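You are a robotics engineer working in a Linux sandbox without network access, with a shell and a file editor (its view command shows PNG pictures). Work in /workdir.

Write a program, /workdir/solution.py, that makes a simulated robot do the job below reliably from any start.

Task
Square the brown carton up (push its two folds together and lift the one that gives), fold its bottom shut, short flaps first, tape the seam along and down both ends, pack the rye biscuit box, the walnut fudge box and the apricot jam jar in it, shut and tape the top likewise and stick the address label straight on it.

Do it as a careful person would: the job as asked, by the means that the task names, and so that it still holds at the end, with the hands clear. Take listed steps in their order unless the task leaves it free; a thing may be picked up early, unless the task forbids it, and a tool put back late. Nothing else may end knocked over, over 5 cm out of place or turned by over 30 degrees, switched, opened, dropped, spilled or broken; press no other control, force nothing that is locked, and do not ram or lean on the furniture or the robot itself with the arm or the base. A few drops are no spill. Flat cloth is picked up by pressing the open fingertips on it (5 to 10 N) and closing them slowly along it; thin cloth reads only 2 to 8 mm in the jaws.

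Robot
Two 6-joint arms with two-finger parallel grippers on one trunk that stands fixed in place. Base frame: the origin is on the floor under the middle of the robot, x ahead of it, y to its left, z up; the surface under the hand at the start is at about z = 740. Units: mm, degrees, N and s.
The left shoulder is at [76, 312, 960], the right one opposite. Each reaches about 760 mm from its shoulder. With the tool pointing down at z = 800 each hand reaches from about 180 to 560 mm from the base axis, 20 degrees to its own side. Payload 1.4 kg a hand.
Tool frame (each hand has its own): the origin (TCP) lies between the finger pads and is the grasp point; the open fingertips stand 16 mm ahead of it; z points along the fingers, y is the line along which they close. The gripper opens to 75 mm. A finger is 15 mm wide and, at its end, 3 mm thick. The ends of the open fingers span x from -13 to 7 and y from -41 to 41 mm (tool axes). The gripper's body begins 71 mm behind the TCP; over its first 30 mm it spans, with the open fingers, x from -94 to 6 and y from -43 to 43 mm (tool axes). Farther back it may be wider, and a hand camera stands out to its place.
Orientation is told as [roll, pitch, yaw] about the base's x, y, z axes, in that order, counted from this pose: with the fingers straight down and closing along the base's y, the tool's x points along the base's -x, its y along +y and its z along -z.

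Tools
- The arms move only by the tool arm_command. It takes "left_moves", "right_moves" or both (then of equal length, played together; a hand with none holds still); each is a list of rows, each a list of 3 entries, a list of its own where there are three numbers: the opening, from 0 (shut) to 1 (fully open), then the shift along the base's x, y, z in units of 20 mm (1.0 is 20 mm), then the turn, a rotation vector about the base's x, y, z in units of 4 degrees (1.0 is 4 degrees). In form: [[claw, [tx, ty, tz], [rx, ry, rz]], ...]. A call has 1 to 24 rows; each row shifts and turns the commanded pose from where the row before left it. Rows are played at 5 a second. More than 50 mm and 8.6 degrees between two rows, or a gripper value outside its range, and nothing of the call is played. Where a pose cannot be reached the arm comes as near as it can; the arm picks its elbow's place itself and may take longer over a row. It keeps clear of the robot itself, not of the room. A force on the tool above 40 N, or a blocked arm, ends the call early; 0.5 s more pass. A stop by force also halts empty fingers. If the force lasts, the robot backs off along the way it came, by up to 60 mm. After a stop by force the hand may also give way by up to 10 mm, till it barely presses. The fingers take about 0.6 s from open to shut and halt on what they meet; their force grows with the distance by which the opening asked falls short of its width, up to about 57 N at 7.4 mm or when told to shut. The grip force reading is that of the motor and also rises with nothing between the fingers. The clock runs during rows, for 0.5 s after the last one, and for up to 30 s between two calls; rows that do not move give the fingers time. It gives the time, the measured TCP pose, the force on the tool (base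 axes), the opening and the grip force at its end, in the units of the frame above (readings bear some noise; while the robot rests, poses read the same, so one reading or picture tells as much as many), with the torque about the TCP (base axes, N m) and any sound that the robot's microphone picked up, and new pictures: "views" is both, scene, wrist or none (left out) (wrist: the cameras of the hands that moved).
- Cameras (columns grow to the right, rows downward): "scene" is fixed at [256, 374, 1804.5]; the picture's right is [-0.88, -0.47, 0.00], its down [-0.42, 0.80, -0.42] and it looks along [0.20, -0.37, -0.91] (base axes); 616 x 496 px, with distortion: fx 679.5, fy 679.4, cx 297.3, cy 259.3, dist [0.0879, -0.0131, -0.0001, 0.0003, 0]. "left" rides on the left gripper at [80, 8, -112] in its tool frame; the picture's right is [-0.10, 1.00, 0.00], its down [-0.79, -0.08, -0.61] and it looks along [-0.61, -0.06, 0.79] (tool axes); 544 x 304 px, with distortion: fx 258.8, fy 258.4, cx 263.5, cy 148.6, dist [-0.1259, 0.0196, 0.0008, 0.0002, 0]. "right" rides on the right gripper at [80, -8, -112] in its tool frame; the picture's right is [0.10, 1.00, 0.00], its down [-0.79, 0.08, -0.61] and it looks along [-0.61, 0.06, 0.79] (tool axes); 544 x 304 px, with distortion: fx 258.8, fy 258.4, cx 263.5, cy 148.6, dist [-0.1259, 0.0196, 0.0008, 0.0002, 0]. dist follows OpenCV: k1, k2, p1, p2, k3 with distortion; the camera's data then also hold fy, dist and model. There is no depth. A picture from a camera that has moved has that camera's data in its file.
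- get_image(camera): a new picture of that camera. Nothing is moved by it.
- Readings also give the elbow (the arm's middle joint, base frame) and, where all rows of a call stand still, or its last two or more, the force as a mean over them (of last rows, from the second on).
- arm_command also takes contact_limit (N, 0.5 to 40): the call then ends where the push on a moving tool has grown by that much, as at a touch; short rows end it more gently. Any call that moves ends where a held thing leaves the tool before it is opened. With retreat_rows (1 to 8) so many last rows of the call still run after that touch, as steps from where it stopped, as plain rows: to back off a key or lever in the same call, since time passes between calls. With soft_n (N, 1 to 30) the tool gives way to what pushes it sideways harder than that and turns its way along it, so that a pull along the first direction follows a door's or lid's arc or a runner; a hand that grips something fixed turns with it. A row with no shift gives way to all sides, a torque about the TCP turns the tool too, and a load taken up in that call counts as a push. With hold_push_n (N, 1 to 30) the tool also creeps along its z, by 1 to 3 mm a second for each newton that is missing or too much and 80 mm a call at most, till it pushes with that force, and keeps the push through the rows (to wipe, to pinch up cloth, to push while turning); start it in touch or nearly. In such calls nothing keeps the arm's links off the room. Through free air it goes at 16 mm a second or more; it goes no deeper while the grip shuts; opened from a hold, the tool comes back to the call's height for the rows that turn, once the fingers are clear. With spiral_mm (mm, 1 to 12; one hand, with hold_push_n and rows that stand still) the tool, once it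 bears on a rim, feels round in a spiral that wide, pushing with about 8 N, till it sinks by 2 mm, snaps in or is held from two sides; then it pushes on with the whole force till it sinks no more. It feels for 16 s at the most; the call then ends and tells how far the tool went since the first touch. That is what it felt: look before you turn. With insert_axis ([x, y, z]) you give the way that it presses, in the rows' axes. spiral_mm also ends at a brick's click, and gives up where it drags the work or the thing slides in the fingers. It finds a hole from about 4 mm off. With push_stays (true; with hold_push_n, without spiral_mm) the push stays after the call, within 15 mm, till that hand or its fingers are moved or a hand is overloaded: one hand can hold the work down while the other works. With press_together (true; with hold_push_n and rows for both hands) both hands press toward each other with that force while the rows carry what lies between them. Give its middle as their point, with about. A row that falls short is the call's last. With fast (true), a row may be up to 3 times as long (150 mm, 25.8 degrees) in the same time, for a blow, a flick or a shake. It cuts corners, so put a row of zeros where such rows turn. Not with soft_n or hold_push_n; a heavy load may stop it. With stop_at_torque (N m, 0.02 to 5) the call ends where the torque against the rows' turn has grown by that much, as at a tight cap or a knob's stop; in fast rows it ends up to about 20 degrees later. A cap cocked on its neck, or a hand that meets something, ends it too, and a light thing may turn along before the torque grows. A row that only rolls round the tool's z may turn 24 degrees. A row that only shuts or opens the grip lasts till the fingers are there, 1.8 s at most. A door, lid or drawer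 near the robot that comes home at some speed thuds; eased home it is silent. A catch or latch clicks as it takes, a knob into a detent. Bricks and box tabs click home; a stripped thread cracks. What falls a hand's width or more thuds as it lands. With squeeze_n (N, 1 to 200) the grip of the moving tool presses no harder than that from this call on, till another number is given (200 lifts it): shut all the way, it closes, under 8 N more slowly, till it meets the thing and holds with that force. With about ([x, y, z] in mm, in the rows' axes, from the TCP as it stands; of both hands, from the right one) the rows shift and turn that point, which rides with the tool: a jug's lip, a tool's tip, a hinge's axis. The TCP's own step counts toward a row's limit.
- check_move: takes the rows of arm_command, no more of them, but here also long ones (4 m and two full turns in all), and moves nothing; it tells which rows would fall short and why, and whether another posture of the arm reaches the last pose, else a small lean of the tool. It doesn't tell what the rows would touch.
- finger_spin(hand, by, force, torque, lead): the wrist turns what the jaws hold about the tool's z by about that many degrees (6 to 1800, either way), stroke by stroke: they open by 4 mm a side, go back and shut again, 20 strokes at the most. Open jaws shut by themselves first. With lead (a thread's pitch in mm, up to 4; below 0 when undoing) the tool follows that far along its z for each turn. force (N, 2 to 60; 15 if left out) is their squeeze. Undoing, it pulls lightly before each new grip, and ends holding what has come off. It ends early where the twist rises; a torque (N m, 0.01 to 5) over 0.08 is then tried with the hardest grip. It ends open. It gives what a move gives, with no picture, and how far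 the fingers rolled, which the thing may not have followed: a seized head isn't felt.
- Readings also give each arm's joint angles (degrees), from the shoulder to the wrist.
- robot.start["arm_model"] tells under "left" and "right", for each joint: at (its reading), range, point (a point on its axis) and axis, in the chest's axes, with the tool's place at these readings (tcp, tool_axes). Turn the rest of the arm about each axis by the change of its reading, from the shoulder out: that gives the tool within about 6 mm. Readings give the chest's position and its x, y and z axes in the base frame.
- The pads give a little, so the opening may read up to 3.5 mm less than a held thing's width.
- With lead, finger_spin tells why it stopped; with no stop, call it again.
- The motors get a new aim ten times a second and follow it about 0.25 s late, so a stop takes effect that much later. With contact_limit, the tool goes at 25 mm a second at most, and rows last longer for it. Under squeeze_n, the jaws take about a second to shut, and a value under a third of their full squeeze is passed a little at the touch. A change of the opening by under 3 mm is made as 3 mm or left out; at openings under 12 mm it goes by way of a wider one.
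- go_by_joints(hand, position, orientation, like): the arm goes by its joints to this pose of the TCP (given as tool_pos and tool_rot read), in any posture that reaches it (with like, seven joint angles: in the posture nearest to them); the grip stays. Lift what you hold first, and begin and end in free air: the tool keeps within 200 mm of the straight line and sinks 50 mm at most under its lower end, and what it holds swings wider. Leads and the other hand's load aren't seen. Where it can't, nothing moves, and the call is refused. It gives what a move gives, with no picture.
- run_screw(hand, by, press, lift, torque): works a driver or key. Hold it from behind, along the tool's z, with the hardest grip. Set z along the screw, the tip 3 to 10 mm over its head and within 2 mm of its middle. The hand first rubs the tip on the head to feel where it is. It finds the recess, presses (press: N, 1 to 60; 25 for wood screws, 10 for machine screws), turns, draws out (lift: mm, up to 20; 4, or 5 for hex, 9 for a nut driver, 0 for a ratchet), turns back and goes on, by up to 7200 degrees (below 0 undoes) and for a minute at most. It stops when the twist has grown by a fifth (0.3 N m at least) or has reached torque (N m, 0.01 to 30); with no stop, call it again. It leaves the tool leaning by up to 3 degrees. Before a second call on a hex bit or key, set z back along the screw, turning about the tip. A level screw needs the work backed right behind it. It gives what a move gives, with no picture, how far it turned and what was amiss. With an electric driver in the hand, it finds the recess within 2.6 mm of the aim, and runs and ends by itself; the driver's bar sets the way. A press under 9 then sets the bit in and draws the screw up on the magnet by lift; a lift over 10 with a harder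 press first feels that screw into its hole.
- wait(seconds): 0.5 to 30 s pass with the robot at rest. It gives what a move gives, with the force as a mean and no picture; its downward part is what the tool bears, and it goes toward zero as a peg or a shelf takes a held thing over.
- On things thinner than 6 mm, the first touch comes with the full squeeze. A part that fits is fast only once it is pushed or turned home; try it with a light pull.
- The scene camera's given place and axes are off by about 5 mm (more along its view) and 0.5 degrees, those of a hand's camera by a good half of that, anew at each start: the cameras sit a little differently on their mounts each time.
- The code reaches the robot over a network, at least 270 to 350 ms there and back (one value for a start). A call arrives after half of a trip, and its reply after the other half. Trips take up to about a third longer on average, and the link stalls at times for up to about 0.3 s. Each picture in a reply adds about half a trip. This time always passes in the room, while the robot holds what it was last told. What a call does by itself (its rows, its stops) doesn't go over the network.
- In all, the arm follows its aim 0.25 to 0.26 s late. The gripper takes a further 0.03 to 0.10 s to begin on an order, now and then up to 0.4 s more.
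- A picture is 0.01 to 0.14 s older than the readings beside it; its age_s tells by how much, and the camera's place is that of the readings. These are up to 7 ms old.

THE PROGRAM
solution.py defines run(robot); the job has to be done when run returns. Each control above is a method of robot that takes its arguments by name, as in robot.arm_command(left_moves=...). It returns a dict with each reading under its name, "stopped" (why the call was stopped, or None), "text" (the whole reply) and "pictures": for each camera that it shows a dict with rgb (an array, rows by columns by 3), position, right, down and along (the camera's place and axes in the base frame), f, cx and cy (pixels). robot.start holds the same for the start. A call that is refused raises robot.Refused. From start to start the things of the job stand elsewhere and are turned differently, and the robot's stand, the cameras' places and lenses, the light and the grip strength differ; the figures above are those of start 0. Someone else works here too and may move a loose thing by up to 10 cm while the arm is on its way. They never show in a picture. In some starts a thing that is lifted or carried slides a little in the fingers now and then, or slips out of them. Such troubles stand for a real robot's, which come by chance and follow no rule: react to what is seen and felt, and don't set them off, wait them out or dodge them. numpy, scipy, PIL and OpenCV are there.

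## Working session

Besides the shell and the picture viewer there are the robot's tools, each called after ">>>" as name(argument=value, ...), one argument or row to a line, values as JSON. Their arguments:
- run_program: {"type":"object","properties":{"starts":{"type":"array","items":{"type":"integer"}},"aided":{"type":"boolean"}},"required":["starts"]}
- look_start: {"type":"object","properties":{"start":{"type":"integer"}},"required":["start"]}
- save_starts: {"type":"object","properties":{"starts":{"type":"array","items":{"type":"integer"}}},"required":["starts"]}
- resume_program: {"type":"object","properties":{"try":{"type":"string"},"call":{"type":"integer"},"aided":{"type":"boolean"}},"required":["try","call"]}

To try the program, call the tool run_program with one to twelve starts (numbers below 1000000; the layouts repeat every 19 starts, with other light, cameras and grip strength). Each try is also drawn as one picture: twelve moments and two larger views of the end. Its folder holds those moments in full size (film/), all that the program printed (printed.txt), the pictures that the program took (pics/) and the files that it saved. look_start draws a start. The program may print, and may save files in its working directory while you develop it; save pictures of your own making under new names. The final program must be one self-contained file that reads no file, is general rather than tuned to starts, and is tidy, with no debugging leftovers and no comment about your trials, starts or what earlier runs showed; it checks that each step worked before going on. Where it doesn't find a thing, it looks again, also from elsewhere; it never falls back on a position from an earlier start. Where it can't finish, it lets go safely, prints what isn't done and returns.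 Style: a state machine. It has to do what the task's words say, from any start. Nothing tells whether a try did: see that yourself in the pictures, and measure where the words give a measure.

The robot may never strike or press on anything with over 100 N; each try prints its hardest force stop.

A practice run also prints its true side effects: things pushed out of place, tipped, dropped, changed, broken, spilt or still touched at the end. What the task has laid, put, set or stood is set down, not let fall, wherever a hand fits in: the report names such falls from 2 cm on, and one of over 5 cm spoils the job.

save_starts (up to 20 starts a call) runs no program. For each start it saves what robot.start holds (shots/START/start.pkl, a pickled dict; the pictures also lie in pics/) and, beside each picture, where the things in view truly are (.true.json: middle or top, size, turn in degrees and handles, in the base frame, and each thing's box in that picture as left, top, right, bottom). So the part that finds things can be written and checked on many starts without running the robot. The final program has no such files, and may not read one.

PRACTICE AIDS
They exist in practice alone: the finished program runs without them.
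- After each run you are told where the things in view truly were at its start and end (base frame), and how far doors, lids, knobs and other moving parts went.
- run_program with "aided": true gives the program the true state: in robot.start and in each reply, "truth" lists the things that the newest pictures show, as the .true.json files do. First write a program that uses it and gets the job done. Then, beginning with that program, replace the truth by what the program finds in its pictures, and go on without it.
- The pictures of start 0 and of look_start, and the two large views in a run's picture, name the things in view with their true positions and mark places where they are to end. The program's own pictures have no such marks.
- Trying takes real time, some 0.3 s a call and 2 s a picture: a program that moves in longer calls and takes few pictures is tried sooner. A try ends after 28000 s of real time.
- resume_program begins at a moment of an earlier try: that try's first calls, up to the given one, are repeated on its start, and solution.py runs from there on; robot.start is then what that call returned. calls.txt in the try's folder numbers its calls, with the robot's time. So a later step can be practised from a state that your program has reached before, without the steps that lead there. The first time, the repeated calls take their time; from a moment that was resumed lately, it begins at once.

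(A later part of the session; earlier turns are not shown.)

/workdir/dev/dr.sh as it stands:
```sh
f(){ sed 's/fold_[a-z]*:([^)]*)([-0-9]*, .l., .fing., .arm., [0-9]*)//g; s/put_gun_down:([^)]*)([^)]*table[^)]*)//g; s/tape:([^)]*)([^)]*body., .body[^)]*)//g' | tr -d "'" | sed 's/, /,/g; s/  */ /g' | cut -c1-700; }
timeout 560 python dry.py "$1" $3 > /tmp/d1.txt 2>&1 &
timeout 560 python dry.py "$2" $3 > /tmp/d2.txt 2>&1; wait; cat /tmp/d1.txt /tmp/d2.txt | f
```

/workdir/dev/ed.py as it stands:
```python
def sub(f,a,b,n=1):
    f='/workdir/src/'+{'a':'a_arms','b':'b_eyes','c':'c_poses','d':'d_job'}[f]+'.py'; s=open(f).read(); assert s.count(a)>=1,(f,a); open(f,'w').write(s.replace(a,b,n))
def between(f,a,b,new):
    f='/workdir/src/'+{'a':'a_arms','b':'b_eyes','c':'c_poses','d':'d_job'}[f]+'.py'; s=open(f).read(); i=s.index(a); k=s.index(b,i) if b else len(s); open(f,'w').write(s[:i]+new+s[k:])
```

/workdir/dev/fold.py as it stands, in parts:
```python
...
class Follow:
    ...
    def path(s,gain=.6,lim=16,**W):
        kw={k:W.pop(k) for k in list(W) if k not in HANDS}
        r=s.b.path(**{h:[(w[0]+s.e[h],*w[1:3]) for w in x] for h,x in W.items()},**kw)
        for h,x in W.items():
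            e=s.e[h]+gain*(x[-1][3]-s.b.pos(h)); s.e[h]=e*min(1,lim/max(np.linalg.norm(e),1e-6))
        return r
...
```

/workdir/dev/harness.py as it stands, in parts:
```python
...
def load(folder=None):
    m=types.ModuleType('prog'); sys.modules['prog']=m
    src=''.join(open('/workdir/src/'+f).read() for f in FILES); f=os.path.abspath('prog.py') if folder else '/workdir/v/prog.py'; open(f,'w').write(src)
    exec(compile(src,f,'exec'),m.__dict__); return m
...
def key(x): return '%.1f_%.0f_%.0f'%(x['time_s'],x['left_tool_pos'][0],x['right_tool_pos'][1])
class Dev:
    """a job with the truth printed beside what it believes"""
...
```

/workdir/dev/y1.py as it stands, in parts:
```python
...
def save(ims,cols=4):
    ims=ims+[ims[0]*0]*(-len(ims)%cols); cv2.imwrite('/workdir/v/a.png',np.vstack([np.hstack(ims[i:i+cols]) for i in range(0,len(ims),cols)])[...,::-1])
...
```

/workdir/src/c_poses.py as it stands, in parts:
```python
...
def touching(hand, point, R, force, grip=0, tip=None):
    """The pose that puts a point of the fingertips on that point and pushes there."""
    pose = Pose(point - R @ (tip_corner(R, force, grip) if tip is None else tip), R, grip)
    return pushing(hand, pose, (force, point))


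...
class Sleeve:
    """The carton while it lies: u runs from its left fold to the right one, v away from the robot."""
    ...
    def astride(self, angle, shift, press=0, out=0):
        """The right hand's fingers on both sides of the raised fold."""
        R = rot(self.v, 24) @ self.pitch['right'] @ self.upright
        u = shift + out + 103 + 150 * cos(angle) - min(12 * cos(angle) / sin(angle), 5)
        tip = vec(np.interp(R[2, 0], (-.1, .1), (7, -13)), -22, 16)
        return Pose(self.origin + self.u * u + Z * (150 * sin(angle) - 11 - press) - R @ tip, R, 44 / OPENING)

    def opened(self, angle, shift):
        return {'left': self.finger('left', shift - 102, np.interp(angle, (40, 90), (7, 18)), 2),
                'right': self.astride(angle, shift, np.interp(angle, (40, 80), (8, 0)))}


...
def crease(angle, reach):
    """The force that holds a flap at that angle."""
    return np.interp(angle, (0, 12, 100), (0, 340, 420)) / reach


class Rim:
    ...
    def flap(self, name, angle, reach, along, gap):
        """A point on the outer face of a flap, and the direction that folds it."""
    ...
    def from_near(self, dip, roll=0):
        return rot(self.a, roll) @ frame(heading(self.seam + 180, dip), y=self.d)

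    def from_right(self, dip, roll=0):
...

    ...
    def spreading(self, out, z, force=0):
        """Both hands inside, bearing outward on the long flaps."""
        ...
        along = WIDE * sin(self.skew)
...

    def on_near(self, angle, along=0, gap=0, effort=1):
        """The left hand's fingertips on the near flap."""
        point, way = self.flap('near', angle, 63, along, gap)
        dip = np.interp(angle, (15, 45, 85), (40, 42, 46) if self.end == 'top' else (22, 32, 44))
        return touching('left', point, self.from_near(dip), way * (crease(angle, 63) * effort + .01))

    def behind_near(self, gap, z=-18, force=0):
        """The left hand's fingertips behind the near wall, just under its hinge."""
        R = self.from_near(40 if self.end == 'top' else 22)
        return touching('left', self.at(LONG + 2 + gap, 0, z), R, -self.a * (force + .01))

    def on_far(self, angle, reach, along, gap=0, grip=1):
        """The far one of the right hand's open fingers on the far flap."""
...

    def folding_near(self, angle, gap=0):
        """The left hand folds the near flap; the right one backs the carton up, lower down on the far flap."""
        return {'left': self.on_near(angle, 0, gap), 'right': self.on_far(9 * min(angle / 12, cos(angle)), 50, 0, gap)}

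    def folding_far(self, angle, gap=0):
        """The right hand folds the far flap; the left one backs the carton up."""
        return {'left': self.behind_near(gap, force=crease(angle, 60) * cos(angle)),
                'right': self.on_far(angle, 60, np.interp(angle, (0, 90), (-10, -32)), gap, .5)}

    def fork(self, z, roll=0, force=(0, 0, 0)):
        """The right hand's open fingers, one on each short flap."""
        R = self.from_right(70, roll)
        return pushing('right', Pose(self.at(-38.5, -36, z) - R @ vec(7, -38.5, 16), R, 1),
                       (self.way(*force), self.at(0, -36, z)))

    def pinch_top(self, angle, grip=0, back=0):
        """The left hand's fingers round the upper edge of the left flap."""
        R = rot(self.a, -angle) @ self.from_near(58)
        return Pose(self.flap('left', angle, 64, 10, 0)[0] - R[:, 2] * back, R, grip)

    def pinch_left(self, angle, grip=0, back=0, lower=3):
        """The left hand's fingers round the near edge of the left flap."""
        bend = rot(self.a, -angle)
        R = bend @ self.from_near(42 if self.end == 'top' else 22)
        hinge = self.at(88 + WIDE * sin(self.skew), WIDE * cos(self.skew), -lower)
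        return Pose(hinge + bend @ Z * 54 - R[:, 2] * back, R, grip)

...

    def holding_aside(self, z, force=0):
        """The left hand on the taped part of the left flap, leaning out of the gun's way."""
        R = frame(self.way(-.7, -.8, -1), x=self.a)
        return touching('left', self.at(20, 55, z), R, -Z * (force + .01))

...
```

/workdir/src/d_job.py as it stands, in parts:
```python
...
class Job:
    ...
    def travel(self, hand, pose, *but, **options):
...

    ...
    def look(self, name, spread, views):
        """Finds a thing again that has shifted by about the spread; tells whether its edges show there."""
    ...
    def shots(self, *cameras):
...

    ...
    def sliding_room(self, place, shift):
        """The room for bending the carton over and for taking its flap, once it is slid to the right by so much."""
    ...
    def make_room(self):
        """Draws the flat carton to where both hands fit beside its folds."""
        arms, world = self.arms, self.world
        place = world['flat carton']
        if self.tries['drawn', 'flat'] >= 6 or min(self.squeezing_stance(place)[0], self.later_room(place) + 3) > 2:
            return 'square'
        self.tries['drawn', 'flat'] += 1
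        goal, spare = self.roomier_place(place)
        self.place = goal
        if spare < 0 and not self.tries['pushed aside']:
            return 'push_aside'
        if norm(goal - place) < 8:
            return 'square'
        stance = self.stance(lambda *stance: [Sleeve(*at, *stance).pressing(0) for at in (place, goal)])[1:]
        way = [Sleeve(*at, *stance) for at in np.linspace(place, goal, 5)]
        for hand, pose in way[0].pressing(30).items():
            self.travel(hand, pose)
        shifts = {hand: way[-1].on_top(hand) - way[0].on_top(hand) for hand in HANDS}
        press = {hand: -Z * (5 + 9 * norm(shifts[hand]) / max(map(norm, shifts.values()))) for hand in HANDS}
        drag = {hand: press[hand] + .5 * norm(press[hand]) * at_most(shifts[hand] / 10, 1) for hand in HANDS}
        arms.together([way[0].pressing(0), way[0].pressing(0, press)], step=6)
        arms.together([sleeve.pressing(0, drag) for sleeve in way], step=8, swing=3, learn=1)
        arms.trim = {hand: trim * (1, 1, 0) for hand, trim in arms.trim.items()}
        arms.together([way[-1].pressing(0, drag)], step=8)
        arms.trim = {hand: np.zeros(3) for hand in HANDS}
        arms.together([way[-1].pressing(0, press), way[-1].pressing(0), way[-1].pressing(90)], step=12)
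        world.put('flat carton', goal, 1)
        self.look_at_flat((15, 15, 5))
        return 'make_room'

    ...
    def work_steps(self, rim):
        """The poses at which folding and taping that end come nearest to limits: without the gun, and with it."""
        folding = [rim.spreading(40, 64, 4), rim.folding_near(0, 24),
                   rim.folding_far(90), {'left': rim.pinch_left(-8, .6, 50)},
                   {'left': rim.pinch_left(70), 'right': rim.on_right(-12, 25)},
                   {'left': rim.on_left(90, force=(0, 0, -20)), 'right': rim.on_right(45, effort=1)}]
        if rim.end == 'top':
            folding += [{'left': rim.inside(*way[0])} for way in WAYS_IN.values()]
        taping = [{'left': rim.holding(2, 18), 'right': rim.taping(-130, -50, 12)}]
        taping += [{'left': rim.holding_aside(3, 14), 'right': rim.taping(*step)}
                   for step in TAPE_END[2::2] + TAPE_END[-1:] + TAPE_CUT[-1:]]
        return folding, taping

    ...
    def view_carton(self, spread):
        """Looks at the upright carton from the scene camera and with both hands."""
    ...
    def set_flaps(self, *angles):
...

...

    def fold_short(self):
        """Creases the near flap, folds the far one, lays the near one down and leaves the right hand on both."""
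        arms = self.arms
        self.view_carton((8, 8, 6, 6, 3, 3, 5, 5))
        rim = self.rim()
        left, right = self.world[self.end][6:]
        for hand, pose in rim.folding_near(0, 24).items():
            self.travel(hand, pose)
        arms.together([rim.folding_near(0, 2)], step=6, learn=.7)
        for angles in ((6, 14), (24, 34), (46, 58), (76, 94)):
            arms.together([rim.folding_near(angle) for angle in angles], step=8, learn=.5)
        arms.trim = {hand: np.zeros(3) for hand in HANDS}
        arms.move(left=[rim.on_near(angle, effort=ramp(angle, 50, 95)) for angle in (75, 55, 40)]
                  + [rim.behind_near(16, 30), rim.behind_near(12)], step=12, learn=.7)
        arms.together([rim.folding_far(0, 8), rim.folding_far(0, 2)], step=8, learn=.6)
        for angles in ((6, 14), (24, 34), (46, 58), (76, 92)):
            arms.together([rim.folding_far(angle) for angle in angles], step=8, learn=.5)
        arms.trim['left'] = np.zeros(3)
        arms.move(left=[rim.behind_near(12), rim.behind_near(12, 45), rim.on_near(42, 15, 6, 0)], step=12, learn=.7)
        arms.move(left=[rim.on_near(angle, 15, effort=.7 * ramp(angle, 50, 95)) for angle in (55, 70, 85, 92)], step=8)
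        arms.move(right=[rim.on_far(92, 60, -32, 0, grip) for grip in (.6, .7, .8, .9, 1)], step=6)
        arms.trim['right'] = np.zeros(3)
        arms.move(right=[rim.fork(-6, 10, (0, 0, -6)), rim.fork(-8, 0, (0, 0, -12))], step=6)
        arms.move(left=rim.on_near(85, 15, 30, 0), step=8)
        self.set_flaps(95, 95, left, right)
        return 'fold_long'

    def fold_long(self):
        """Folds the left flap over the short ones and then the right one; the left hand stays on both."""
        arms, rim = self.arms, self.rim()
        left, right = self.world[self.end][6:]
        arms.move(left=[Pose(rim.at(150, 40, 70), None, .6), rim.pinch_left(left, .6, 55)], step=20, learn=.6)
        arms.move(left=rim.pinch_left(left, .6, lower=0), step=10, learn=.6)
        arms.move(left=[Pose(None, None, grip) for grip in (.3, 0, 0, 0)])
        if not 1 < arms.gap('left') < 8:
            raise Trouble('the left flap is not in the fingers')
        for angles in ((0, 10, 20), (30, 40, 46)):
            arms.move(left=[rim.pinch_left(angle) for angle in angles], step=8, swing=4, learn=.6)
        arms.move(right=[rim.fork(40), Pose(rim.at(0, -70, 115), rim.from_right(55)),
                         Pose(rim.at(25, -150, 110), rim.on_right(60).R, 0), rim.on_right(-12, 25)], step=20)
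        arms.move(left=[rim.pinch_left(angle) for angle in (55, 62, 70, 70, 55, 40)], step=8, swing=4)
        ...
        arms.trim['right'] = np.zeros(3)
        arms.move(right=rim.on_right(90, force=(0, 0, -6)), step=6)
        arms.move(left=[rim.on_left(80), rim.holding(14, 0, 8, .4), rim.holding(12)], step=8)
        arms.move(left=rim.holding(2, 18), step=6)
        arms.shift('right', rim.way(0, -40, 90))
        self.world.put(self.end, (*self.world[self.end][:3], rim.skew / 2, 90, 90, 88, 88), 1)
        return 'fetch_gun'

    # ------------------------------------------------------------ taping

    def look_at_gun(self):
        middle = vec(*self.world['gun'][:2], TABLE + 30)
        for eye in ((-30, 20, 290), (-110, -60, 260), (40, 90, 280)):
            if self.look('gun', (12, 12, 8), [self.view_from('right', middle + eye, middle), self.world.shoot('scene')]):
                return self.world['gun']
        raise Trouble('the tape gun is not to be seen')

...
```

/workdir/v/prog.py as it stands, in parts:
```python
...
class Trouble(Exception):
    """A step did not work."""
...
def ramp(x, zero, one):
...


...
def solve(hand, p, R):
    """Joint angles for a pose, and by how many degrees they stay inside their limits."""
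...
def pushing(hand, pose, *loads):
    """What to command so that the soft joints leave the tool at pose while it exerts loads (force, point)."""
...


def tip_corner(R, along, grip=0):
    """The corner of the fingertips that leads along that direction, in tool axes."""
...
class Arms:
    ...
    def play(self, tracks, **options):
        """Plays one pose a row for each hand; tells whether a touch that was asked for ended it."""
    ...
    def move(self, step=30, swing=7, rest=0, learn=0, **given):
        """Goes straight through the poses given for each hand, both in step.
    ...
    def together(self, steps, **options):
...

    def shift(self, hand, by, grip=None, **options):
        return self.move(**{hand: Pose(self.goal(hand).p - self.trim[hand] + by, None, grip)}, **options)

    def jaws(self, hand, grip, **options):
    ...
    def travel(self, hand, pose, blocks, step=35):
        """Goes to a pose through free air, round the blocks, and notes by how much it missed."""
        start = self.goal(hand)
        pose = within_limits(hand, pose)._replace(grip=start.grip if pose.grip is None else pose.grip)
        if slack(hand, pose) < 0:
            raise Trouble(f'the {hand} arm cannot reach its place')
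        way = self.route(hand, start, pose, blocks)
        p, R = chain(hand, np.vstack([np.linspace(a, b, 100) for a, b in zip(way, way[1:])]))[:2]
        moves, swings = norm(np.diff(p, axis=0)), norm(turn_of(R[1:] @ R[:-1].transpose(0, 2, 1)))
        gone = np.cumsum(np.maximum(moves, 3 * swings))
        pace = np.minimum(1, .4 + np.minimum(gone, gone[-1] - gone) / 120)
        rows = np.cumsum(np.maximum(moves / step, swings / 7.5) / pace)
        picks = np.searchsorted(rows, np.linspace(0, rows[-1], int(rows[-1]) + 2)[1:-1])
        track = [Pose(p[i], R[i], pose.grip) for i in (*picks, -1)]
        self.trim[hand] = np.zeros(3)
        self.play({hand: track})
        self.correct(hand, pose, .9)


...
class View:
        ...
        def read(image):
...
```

>>> resume_program(
  try="112_start0",
  call=156,
)

```text
start 0: the program ran to its end; ended at 527 s after 76 calls; force stops 0; side effects: none; picture: runs/115_start0/film.png
truly, at the start (base frame, mm): brown carton middle [464.0, -26.0, 742.0], turned -94.0 degrees; rye biscuit box middle [474.0, 175.0, 760.0], turned -97.0 degrees; brown carton inside top [417.0, -23.0, 818.0], turned -94.0 degrees; walnut fudge box middle [352.0, 171.0, 758.0], turned -72.0 degrees; apricot jam jar middle [603.0, 167.0, 765.0], turned -63.0 degrees; address label middle [590.0, -358.0, 815.0], turned -83.0 degrees; brown carton back bottom flap middle [364.0, -169.0, 751.0], turned to 0.0 degrees (shut 90.0, open 0.0); brown carton back wall middle [455.0, -175.0, 751.0], turned to 178.0 degrees (shut 90.0, open 0.0); brown carton front bottom flap middle [373.0, -20.0, 742.0], turned to 0.0 degrees (shut 90.0, open 0.0); brown carton left bottom flap middle [379.0, 5.0, 748.0], turned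 to 0.0 degrees (shut 90.0, open 0.0); brown carton back top flap middle [546.0, -181.0, 751.0], turned to 0.0 degrees (shut 90.0, open 0.0); brown carton left wall middle [466.0, 0.0, 748.0], turned to 2.0 degrees (shut 90.0, open 0.0); brown carton front top flap middle [555.0, -31.0, 742.0], turned to 0.0 degrees (shut 90.0, open 0.0); brown carton left top flap middle [553.0, -6.0, 748.0], turned to 0.0 degrees (shut 90.0, open 0.0); label feeder middle [621.0, -355.0, 777.0], turned -83.0 degrees; red tape gun middle [463.0, -523.0, 769.0], turned 8.0 degrees
truly, at the end (base frame, mm): brown carton middle [413.0, -91.0, 869.0], turned -28.0 degrees; rye biscuit box middle [474.0, 175.0, 760.0], turned -97.0 degrees; brown carton inside top [449.0, -23.0, 916.0], turned -28.0 degrees; walnut fudge box middle [352.0, 171.0, 758.0], turned -72.0 degrees; apricot jam jar middle [603.0, 167.0, 765.0], turned -63.0 degrees; address label middle [590.0, -358.0, 815.0], turned -83.0 degrees; brown carton front bottom flap middle [411.0, -95.0, 960.0], turned to -6.7 degrees (shut 90.0, open 0.0); brown carton left bottom flap middle [394.0, 4.0, 921.0], turned to 85.4 degrees (shut 90.0, open 0.0); brown carton left wall middle [362.0, 23.0, 869.0], turned to 87.6 degrees (shut 90.0, open 0.0); brown carton back bottom flap middle [476.0, 15.0, 945.0], turned to 52.5 degrees (shut 90.0, open 0.0); brown carton right bottom flap middle [508.0, -53.0, 919.0], turned to 88.7 degrees (shut 90.0, open 0.0); brown carton left top flap middle [362.0, 23.0, 782.0], turned to 1.1 degrees (shut 90.0, open 0.0); brown carton front top flap middle [414.0, -89.0, 778.0], turned to 2.9 degrees (shut 90.0, open 0.0); brown carton right wall middle [542.0, -72.0, 869.0], turned to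 87.6 degrees (shut 90.0, open 0.0); brown carton back wall middle [490.0, 42.0, 869.0], turned to 92.4 degrees (shut 90.0, open 0.0); brown carton right top flap middle [541.0, -72.0, 782.0], turned to -0.0 degrees (shut 90.0, open 0.0)
truly, parts that move: brown carton back bottom flap turns from 90 (shut) to 0 (open) degrees: 0 at the start, -6.5 to 90.3 on the way, 52.5 at the end; brown carton back wall turns from 90 (shut) to 0 (open) degrees: 178 at the start, 87.9 to 178 on the way, 92.4 at the end; brown carton front bottom flap turns from 90 (shut) to 0 (open) degrees: 0 at the start, -10.5 to 0 on the way, -6.7 at the end; brown carton left bottom flap turns from 90 (shut) to 0 (open) degrees: 0 at the start, 0 to 90 on the way, 85.4 at the end; brown carton back top flap turns from 90 (shut) to 0 (open) degrees: 0 at the start, -0.5 to 6.5 on the way, 1.1 at the end; brown carton left wall turns from 90 (shut) to 0 (open) degrees: 2 at the start, 2 to 92.1 on the way, 87.6 at the end; brown carton front top flap turns from 90 (shut) to 0 (open) degrees: 0 at the start, -1.5 to 6.7 on the way, 2.9 at the end; brown carton left top flap turns from 90 (shut) to 0 (open) degrees: 0 at the start, 0 to 1.3 on the way, 1.1 at the end
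 [169] look bottom ok true(-,-,-,-,-,-,-,-) err(-,-,-,-,-,-,-,-) s94/196 l50/201 r23/58
flap dip45 grip0 F10: miss(-2,2,-2) | 3N cmd(1,9,0) (0,5,0)(0,5,0) | 0N cmd(-1,-9,0) (0,1,0)(0,1,0) F (0,2,9)
flap dip45 grip0 F20: miss(-1,1,-8) | 3N cmd(1,9,0) (0,8,0)(0,9,0) | 0N cmd(-1,-9,0) (0,1,0)(0,0,0) F (1,0,19)
flap dip45 grip0.3 F20: miss(0,-1,-8) | 3N cmd(1,9,0) (-1,7,0)(-1,7,0) | 0N cmd(-1,-9,0) (-2,1,0)(-2,1,0) F (1,-1,18)
flap dip60 grip0 F20: miss(1,-1,-5) | 3N cmd(1,9,0) (1,6,-1)(0,6,-1) | 0N cmd(-1,-9,0) (0,3,-1)(0,3,-1) F (1,0,23)
flap dip75 grip0 F20: miss(-1,0,-4) | 3N cmd(0,9,0) (0,5,0)(0,5,0) | 0N cmd(0,-9,0) (0,2,0)(0,2,0) F (2,1,23)
flap dip75 grip0.3 F20: miss(-1,1,-4) | 3N cmd(0,9,0) (0,5,0)(0,5,0) | 0N cmd(0,-9,0) (0,2,1)(0,2,1) F (1,1,22)
flap dip88 grip0 F20: miss(-7,2,-2) | 3N cmd(0,9,0) (0,4,0)(0,4,0) | 0N cmd(0,-9,0) (0,0,0)(0,0,0) F (4,0,24)
   [226] ["left hand out of reach, approached as far as the arm can: row 3 (row 3: the arm would meet the robot's body; s"]
   [227] ["left hand out of reach, approached as far as the arm can: row 1 (row 1: the arm would meet the robot's body; s"]
   [228] ["left hand out of reach, approached as far as the arm can: row 1 (row 1: the arm would meet the robot's body; s"]
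   [230] ["left hand out of reach, approached as far as the arm can: row 1 (row 1: the arm would meet the robot's body; s"]
table dip70 grip0 F15: miss(2,2,47) | 3N cmd(0,0,0) (0,0,0)(0,0,0) | 0N cmd(0,0,0) (0,0,0)(0,0,0) F (0,0,0)
   [232] ["left hand out of reach, approached as far as the arm can: row 1 (row 1: the arm would meet the robot's body; s"]
```

```bash
cd /workdir; python - <<'EOF'
from PIL import Image
d='runs/114_start0/pics/'
ks=[207,216,231,240,246]
ims=[Image.open(f'{d}{k}_left.png').crop((216,80,316,160)).resize((400,320),Image.LANCZOS) for k in ks]
o=Image.new('RGB',(400*5,320))
for i,m in enumerate(ims): o.paste(m,(400*i,0))
o.save('v/a.png')
EOF
```

```text
(no output)
```

View /workdir/v/a.png

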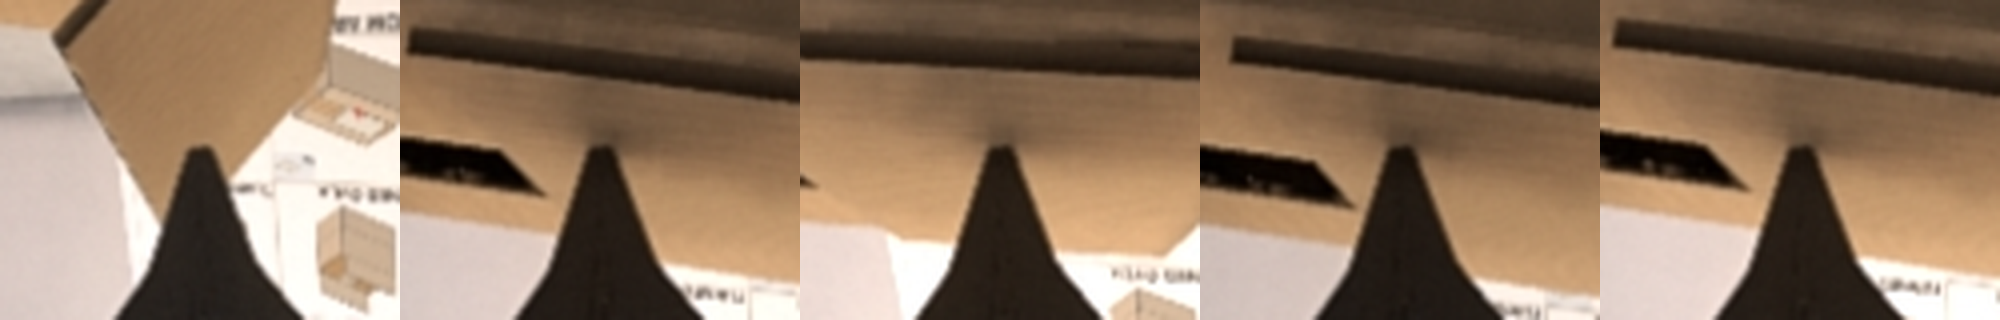

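```bash
cd /workdir/dev; cat > e.py <<'EOF'
from ed import *
between('c','    def on_near(','    def behind_near(','''    def on_near(self, angle, gap=0, effort=1):
        """The left hand's fingertips near the edge of the near flap."""
        point, way = self.flap('near', angle, 63, 0, gap)
        dip = np.interp(angle, (15, 45, 85), (40, 42, 46) if self.end == 'top' else (22, 32, 44))
        return touching('left', point, self.from_near(dip), way * (crease(angle, 63) * effort + .01))

    def on_creased(self, angle, gap=0):
        """The left hand on the near flap once it is creased, low enough to leave room for the right one."""
        point, way = self.flap('near', angle, 45, 8, gap)
        return touching('left', point, self.from_near(36), way * (6.5 * ramp(angle - 2 * gap, 50, 92) + .01))

''')
sub('c',"return {'left': self.on_near(angle, 0, gap), 'right'","return {'left': self.on_near(angle, gap), 'right'")
sub('c',"np.interp(angle, (0, 90), (-10, -32))","np.interp(angle, (45, 90), (0, -32))")
between('c','    def pinch_left(','    def holding_aside(','''    def pinch_left(self, angle, grip=0, back=0, lower=3, brace=0):
        """The left hand's fingers round the near edge of the left flap; brace is their push to the right."""
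        bend = rot(self.a, -angle)
        R = bend @ self.from_near(42 if self.end == 'top' else 22)
        hinge = self.at(88 + WIDE * sin(self.skew), WIDE * cos(self.skew), -lower)
        p = hinge + bend @ Z * 54 - R[:, 2] * back
        return pushing('left', Pose(p, R, grip), (-self.d * brace, p))

    def on_right(self, angle, gap=0, effort=0, force=0):
        point, way = self.flap('right', angle, 58, np.interp(angle, (20, 45, 70, 90), (55, 35, 8, -5)), gap)
        R = self.from_right(np.interp(angle, (15, 45, 90), (18, 32, 56)), 15)
        return touching('right', point, R, way * (crease(angle, 58) * effort + force), 0, tip_corner(R, way))

    def folding_right(self, angle):
        """The right hand folds the right flap; the left one holds the carton by the left flap."""
        effort = np.interp(angle, (50, 90), (1, .7))
        return {'left': self.pinch_left(42, brace=crease(angle, 58) * cos(angle) * .8),
                'right': self.on_right(angle, effort=effort)}

    def holding(self, z, force=0, o=0, grip=.8):
        """The left hand's open fingers, one on each long flap."""
        return touching('left', self.at(80, o, z), self.from_near(52), -Z * force, grip, vec(7, 0, 16))

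''')
between('d','    def fold_short(','    # ------------------------------------------------------------ taping','''    def fold_short(self):
        """Creases the near flap, folds the far one, lays the near one down and leaves the right hand on both."""
        arms = self.arms
        self.view_carton((8, 8, 6, 6, 3, 3, 5, 5))
        rim = self.rim()
        left, right = self.world[self.end][6:]
        for hand, pose in rim.folding_near(0, 24).items():
            self.travel(hand, pose)
        arms.together([rim.folding_near(0, 2)], step=6, learn=.7)
        for angles in ((6, 14), (24, 34), (46, 58), (76, 94)):
            arms.together([rim.folding_near(angle) for angle in angles], step=8, learn=.5)
        arms.untrim()
        arms.move(left=[rim.on_near(angle, effort=ramp(angle, 50, 95)) for angle in (75, 55, 40)]
                  + [rim.behind_near(16, 30), rim.behind_near(12)], step=12, learn=.7)
        arms.move(right=rim.on_far(0, 60, 0, 27), step=12, learn=.7)
        arms.together([rim.folding_far(0, 8), rim.folding_far(0, 2)], step=4, learn=.6)
        for angles in ((6, 14), (24, 34), (46, 58), (76, 92)):
            arms.together([rim.folding_far(angle) for angle in angles], step=8, learn=.3)
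        arms.untrim()
        arms.move(left=[rim.behind_near(12), rim.behind_near(12, 35), rim.on_creased(45, 6)],
                  right=rim.folding_far(92)['right'], step=12, learn=.7)
        arms.move(left=[rim.on_creased(angle) for angle in (55, 70, 85, 94)], step=8)
        arms.move(right=[rim.on_far(90, 63, -32, 0, grip) for grip in (.6, .7, .8, .9, 1)], step=6, learn=.6)
        arms.move(right=[rim.fork(-4, 12, 6), rim.fork(-8, 0, 10)], step=6)
        arms.move(left=rim.on_creased(80, 30), step=8)
        self.set_flaps(95, 95, left, right)
        return 'fold_long'

    def look_at_carton(self, spread):
        if not self.look(self.end, spread, self.shots('scene', *HANDS)):
            raise Trouble('the carton is not to be seen')
        return self.rim()

    def fold_long(self):
        """Bends the left flap over the short ones, folds the right one, and leaves the left hand on both."""
        arms, rim = self.arms, self.rim()
        arms.move(left=[Pose(rim.at(150, 40, 70), None, .6), rim.pinch_left(-8, .6, 60)], step=20, learn=.6)
        rim = self.look_at_carton((7, 7, 4, 3, 6, 6, 3, 3))
        left = self.world[self.end][6]
        arms.move(left=[rim.pinch_left(left, .6, back, 0) for back in (40, 0)], step=10, learn=.6)
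        arms.move(left=[Pose(None, None, grip) for grip in (.3, 0, 0, 0)])
        if not 1 < arms.gap('left') < 8:
            raise Trouble('the left flap is not in the fingers')
        for angles in ((0, 10, 20), (30, 40, 48)):
            arms.move(left=[rim.pinch_left(angle) for angle in angles], step=8, swing=4, learn=.6)
        arms.move(right=[rim.fork(40), Pose(rim.at(0, -70, 115), rim.from_right(55)),
                         Pose(rim.at(25, -150, 110), rim.on_right(60).R, 0), rim.on_right(-12, 25)], step=20, learn=.6)
        arms.untrim('left')
        arms.move(left=rim.pinch_left(42), right=rim.on_right(-8), step=6, learn=.6)
        for angles in ((0, 12), (25, 40), (55, 70), (88,)):
            arms.together([rim.folding_right(angle) for angle in angles], step=8, learn=.4)
        arms.untrim()
        arms.move(right=rim.on_right(90, force=13), step=6)
        arms.move(left=[rim.pinch_left(angle) for angle in (50, 60, 70, 70, 55, 40)], step=8, swing=4)
        arms.jaws('left', .3)
        arms.move(left=[rim.pinch_left(40, .3, 40), Pose(rim.at(135, 50, 95), rim.holding(0).R, .8)], step=20, learn=.6)
        self.set_flaps(85, 85, 35, 90)
        rim = self.look_at_carton((6, 6, 3, 3, 3, 3, 8, 2))
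        arms.move(left=[rim.holding(z, 0, o) for z, o in ((80, 28), (52, 20))], step=12, learn=.7)
        arms.move(left=[rim.holding(*step) for step in ((42, 1, 11), (30, 4, 4), (16, 7, 0), (2, 18, 0))], step=6)
        arms.move(right=[rim.on_right(90, 5), rim.on_right(85, 70)], step=12)
        self.set_flaps(90, 90, 89, 89)
        return 'fetch_gun'

''')
between('c','    def fork(','    def pinch_top(','''    def fork(self, z, roll=0, force=0):
        """The right hand's open fingers, one on each short flap."""
        R = self.from_right(70, roll)
        return pushing('right', Pose(self.at(-38.5, -36, z) - R @ vec(7, -38.5, 16), R, 1), (-Z * force, self.at(0, -36, z)))

''')
between('d',"        folding = [rim.spreading(40","        if rim.end == 'top':",'''        folding = [rim.spreading(40, 64, 4), rim.folding_near(0, 24), rim.folding_far(0, 12), rim.folding_far(90),
                   {'left': rim.on_creased(94), 'right': rim.fork(-8, 0, 10)}, {'left': rim.pinch_left(-8, .6, 50)},
                   {'left': rim.pinch_left(42), 'right': rim.on_right(-12, 25)},
                   {'left': rim.pinch_left(70), 'right': rim.on_right(90, force=13)}]
''')
sub('a',"    def shift(self, hand, by","""    def untrim(self, *hands):
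        for hand in hands or HANDS:
            self.trim[hand] = np.zeros(3)

    def shift(self, hand, by""")
sub('a',"        self.trim[hand] = np.zeros(3)\n        self.play({hand: track})","        self.untrim(hand)\n        self.play({hand: track})")
import re
f='/workdir/src/d_job.py'; s=open(f).read()
s=s.replace("arms.trim = {hand: np.zeros(3) for hand in HANDS}","arms.untrim()")
s=re.sub(r"arms.trim\['(\w+)'\] = np.zeros\(3\)",r"arms.untrim('\1')",s); open(f,'w').write(s)
EOF
python e.py; cat dry.py; timeout 500 bash dr.sh "[0,7]" "[1,14]" check_seam
```

```text
from y8 import *
# dry run of the moves with the truth for eyes
def dry(n,until,verbose=False):
    j=laid(n); start=j.world['flat carton']; r=j.arms.robot; j.parks={h:j.choose_park(h) for h in HANDS}; j.settled=True; j.state='make_room'; j.park(*HANDS); out=[]
    j.fold_gives=lambda s,h:[j.arms.together([s.beside(7,h),s.squeezed(9,30,h),s.squeezed(32,16,h)])]; j.shows=lambda a,b,v:1*(a!='flat carton'); j.look=lambda *a,**k:True; j.shots=lambda *a:[]; j.world.shoot=lambda c:None; w=[None]; r.r['text']='heard rip snap'
    j.arms.gap=lambda h:max(r.r[h+'_finger_gap'],22 if 'gun' in j.state and h=='right' else 52 if j.state=='pack' and h=='left' else 2.5)
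    pose=j.arms.pose; j.arms.pose=lambda h:pose(h)._replace(p=pose(h).p+Z*3.5*(j.state=='overbend'))
    def hook(x):
        A=j.arms; old=A.reply; A.reply=x; st={h:A.pose(h) for h in HANDS}; A.reply=old; B={k:b for k,b in things(j).items() if 'carton' not in k and k not in RIM and not (k=='gun' and 'gun' in j.state) and not (j.state=='pack' and k==list(GOODS)[min(len(j.packed),2)])}
        ld=dict(A.load); A.load['left']=(); s,c=rate(j,[st],B,ld['right']); A.load.update(ld); w[0]=[min(w[0][0],(s[0],*s[2:],r.rows)),min(w[0][1],(c[0],*c[2:],r.rows))]
    r.hook=hook
    for _ in range(60):
        if j.state=='done' or j.state in until: break
        st=j.state; w[0]=[(99,),(99,)]; t=time.time()
        try: j.step()
        except Trouble as e: out.append(f'{st} TROUBLE {e}'); break
        if verbose or w[0][0][0]<2 or w[0][1][0]<3: out.append(f'{st}:{w[0][0]}{w[0][1]}')
    out.append(I(j.world['flat carton']-start)); return j,out
if __name__=='__main__':
    for n in eval(sys.argv[1]):
        j,o=dry(n,sys.argv[2:]); print(n,j.place,j.gun_home,j.gun_rest,j.arms.robot.rows,*o,flush=True)
0 [460. -25. 148.5] [ 463. -523. 8.] [ 443. -543. 35.] 1127 overbend:(7,r,4,217)(2,l,fing,rye bi,114) (0,0,0)
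7 [435. -25. 144.] [ 386. -455. 0.] [ 366. -475. 35.] 1168 (0,0,0)
1 [416. 15. 144.] [ 320. -387. -2.] [ 300. -407. 35.] 1238 push_aside:(10,l,4,87)(-7,l,fing,aprico,62) turn_gun:(3,l,4,478)(-2,r,cam,body,505) tape:(21,l,4,1166)(2,l,upper,arm,1123) (79,83,20)
14 [429. 55. 150.] [ 331. -429. 0.] [ 311. -449. 35.] 1288 push_aside:(16,r,4,37)(-28,l,tip,rye bi,70) square:(36,r,3,209)(-12,r,body,feeder,210) (22,37,-22)
```

```bash
cd /workdir; cat > solution.py <<'EOF'
import sys; sys.path.insert(0,'/workdir/dev')
from harness import *
def run(robot): Dev(robot,spy=('fold_short','fold_long','tape','turn_over')).run(most=8)
EOF
grep -E "overbend" runs/110_start9/log.txt;  grep -E "stand_up" runs/110_start36/log.txt; grep -E "stand_up" runs/110_start7/log.txt; grep -A3 "\[80\]" runs/110_start9/printed.txt; grep "^80" runs/110_start9/calls.txt
```

```text
76 overbend t192 |l (475,305,764) e(-1,1,-2) F(-3,-1,0) g0 |r (441,-49,862) e(1,0,-1) F(-4,-2,0) g44 
77 overbend t194 |r (441,-49,819) e(1,-1,1) F(-2,0,1) g44 
79 overbend t201 |l (477,298,769) e(1,5,-7) F(0,2,-1) g0 |r (446,91,905) e(2,-2,6) F(0,-2,4) g44 
80 overbend t202 |r (446,91,905) e(0,0,0) F(-1,-3,4) g44 
81 overbend t207 |r (439,-27,881) e(-3,-1,-7) F(0,0,-2) g44 
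87 stand_up t237 |r (270,-32,948) e(0,2,-1) F(-2,-3,-1) g75 
90 stand_up t241 |r (212,82,960) e(0,-1,-3) F(0,-5,-2) g64 
91 stand_up t244 |r (248,61,933) e(-2,0,-4) F(-1,0,-1) g64 
92 stand_up t247 |r (253,58,938) e(3,-3,2) F(0,5,2) g6 
93 stand_up t251 |r (316,26,992) e(0,0,0) F(0,1,0) g0 
78 stand_up t222 |r (244,-120,963) e(-1,-1,0) F(0,1,2) g75 
81 stand_up t227 |r (219,-53,962) e(0,-1,-1) F(0,-3,-2) g64 
82 stand_up t230 |r (264,-52,934) e(-1,0,-1) F(0,2,-1) g64 
83 stand_up t238 |r (270,-54,942) e(6,-2,7) F(-1,2,3) g7 
84 stand_up t242 |r (408,-45,1040) e(2,2,2) F(-3,-3,-2) g3 
85 stand_up t248 |r (483,87,987) e(14,22,25) F(-2,-2,11) g3 
86 stand_up t250 |r (471,71,966) e(2,6,5) F(3,2,5) g44 
87 stand_up t251 |r (459,48,1013) e(-1,0,0) F(-3,-3,-2) g45 
   [80] ["right hand out of reach, approached as far as the arm can: row 1 (row 1: the arm can't take that pose from thi"]
TROUBLE overbend Trouble('the fold slipped from the fingers') st=j.state; j.step(); s.keep()
 [82]  true(456,204,-94,28,0)
80 201.9 s arm_command
```

>>> resume_program(
  try="110_start7",
  call=122,
  aided=true,
)

```text
start 7: the program crashed; ended at 329 s after 0 calls; force stops 0; side effects: none; picture: runs/116_start7/film.png
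truly, at the start (base frame, mm): brown carton middle [359.0, 25.0, 742.0], turned -90.0 degrees; rye biscuit box middle [400.0, 240.0, 760.0], turned -90.0 degrees; brown carton inside top [312.0, 25.0, 818.0], turned -90.0 degrees; walnut fudge box middle [305.0, 212.0, 758.0], turned -80.0 degrees; apricot jam jar middle [495.0, 230.0, 765.0], turned -90.0 degrees; address label middle [485.0, -320.0, 815.0], turned -90.0 degrees; brown carton back wall middle [359.0, -125.0, 751.0], turned to 178.0 degrees (shut 90.0, open 0.0); brown carton back bottom flap middle [268.0, -125.0, 751.0], turned to 0.0 degrees (shut 90.0, open 0.0); brown carton back top flap middle [451.0, -125.0, 751.0], turned to 0.0 degrees (shut 90.0, open 0.0); brown carton front bottom flap middle [268.0, 25.0, 742.0], turned to 0.0 degrees (shut 90.0, open 0.0); brown carton left wall middle [359.0, 50.0, 748.0], turned to 2.0 degrees (shut 90.0, open 0.0); brown carton left bottom flap middle [272.0, 50.0, 748.0], turned to 0.0 degrees (shut 90.0, open 0.0); brown carton left top flap middle [447.0, 50.0, 748.0], turned to 0.0 degrees (shut 90.0, open 0.0); brown carton front top flap middle [451.0, 25.0, 742.0], turned to 0.0 degrees (shut 90.0, open 0.0); label feeder middle [515.0, -320.0, 777.0], turned -90.0 degrees; red tape gun middle [386.0, -455.0, 769.0], turned 0.0 degrees
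truly, at the end (base frame, mm): brown carton middle [406.0, -56.0, 869.0], turned -29.0 degrees; rye biscuit box middle [400.0, 240.0, 760.0], turned -90.0 degrees; brown carton inside top [443.0, 10.0, 916.0], turned -29.0 degrees; walnut fudge box middle [305.0, 212.0, 758.0], turned -80.0 degrees; apricot jam jar middle [495.0, 230.0, 765.0], turned -90.0 degrees; address label middle [485.0, -320.0, 815.0], turned -90.0 degrees; brown carton back bottom flap middle [484.0, 81.0, 960.0], turned to -7.0 degrees (shut 90.0, open 0.0); brown carton front bottom flap middle [402.0, -62.0, 960.0], turned to -9.5 degrees (shut 90.0, open 0.0); brown carton left bottom flap middle [354.0, 61.0, 956.0], turned to -1.3 degrees (shut 90.0, open 0.0); brown carton right bottom flap middle [532.0, -40.0, 956.0], turned to -0.0 degrees (shut 90.0, open 0.0); brown carton back wall middle [482.0, 77.0, 869.0], turned to 90.4 degrees (shut 90.0, open 0.0); brown carton left wall middle [355.0, 60.0, 869.0], turned to 89.6 degrees (shut 90.0, open 0.0); brown carton right wall middle [532.0, -39.0, 869.0], turned to 89.6 degrees (shut 90.0, open 0.0); brown carton back top flap middle [481.0, 77.0, 778.0], turned to 0.6 degrees (shut 90.0, open 0.0); brown carton front top flap middle [407.0, -54.0, 778.0], turned to 4.8 degrees (shut 90.0, open 0.0); brown carton left top flap middle [355.0, 60.0, 781.0], turned to 1.1 degrees (shut 90.0, open 0.0)
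truly, parts that move: brown carton back wall turns from 90 (shut) to 0 (open) degrees: 178 at the start, 45 to 178 on the way, 90.4 at the end; brown carton back bottom flap turns from 90 (shut) to 0 (open) degrees: 0 at the start, -25.2 to 28.6 on the way, -7 at the end; brown carton back top flap turns from 90 (shut) to 0 (open) degrees: 0 at the start, -0.3 to 3.9 on the way, 0.6 at the end; brown carton front bottom flap turns from 90 (shut) to 0 (open) degrees: 0 at the start, -9.5 to 0.1 on the way, -9.5 at the end; brown carton left wall turns from 90 (shut) to 0 (open) degrees: 2 at the start, 2 to 135 on the way, 89.6 at the end; brown carton left bottom flap turns from 90 (shut) to 0 (open) degrees: 0 at the start, -6.4 to 0 on the way, -1.3 at the end; brown carton left top flap turns from 90 (shut) to 0 (open) degrees: 0 at the start, 0 to 3.8 on the way, 1.1 at the end; brown carton front top flap turns from 90 (shut) to 0 (open) degrees: 0 at the start, 0 to 14.1 on the way, 4.8 at the end
Traceback (most recent call last):
  File "solution.py", line 3, in run
    def run(robot): Dev(robot,spy=('fold_short','fold_long','tape','turn_over')).run(most=8)
                    ~~~^^^^^^^^^^^^^^^^^^^^^^^^^^^^^^^^^^^^^^^^^^^^^^^^^^^^^^^^^
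  File "/workdir/dev/harness.py", line 58, in __init__
    d=pickle.load(open(hits[-1],'rb')); s.j=j=d['job']; r.n=d['n']; r.T=d['T']; j.arms.robot=r
                       ~~~~^^^^
IndexError: list index out of range
```

```bash
cd /workdir; d=$(ls -d runs/* | tail -1); cat $d/log.txt | cut -c1-200
```

```text
cat: runs/116_start7/log.txt: No such file or directory
```

```bash
cd /workdir/dev; cat > t1.py <<'EOF'
from harness import *
P=load()
for f in glob.glob('/workdir/runs/110*/state_*.pkl'):
    if f.count('_')==2:
        d=pickle.load(open(f,'rb')); os.rename(f,f[:-4]+'_'+key(d['job'].arms.reply)+'.pkl')
d=pickle.load(open(glob.glob('/workdir/runs/110_start9/state_75_*')[0],'rb')); j=d['job']; W=j.world
place,start=W['lying carton'][:3],W['lying carton'][3]
def plan(shift):
    def steps(*stance):
        s=P.Sleeve(*place,*stance); return [s.opened(start,0),s.opened(90,shift),{'right':s.astride(135,shift,8)}]
    spare,*stance=j.stance(steps,(-30,0,30),(0,15,30,-15),(30,18))
    return min(spare,j.sliding_room(place,shift))-abs(shift-np.clip(place[1]+60,0,150))/25,shift,stance,spare
for sh in P.SLIDES: print(plan(sh))
_,shift,stance,_=max(map(plan,P.SLIDES)); s=P.Sleeve(*place,*stance)
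print(W['right'])
for a,sh,pr in ((80,0,0),(90,0,0),(90,0,9),(90,shift,0),(135,shift,8)):
    p=s.astride(a,sh,pr); print(a,sh,p.p,P.solve('right',p.p,p.R))
EOF
python t1.py
```

```text
(np.float64(-59.92010547119285), 0, [0, ((15, 30), (30, 30))], 12.583333333333334)
(np.float64(-24.121620230305233), 30, [0, ((15, 30), (30, 30))], 12.583333333333334)
(np.float64(10.483333333333334), 60, [0, ((15, 30), (15, 30))], 14.083333333333334)
(np.float64(11.683333333333334), 90, [0, ((15, 30), (15, 30))], 14.083333333333334)
(np.float64(12.883333333333335), 120, [0, ((15, 30), (0, 30))], 14.083333333333334)
(np.float64(-0.8900452464513293), 150, [0, ((15, 30), (0, 30))], 14.083333333333334)
[-1.4  0.8 -0.7  2.2  1.1  0.5]
80 0 [451.6  74.3 900.3] (array([35.2, 64.6, 27.7, 71.8, 71.8, 42.5]), np.float64(2.2726939451213863))
90 0 [453.5  98.1 902.6] (array([37.1, 71.7, 13.8, 78. , 72.4, 44.4]), np.float64(-6.611496588190403))
90 0 [453.5  98.1 893.6] (array([37.1, 72.6, 13.8, 77. , 72.4, 44.4]), np.float64(-4.9590663862323705))
90 120 [443.7 -21.5 902.6] (array([26.2, 43.8, 65.5, 57.9, 69.6, 33.2]), np.float64(30.106153672315386))
135 120 [451.4  72.3 850.6] (array([35. , 61.7, 44.6, 57.8, 71.8, 42.3]), np.float64(11.143542415728575))
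```

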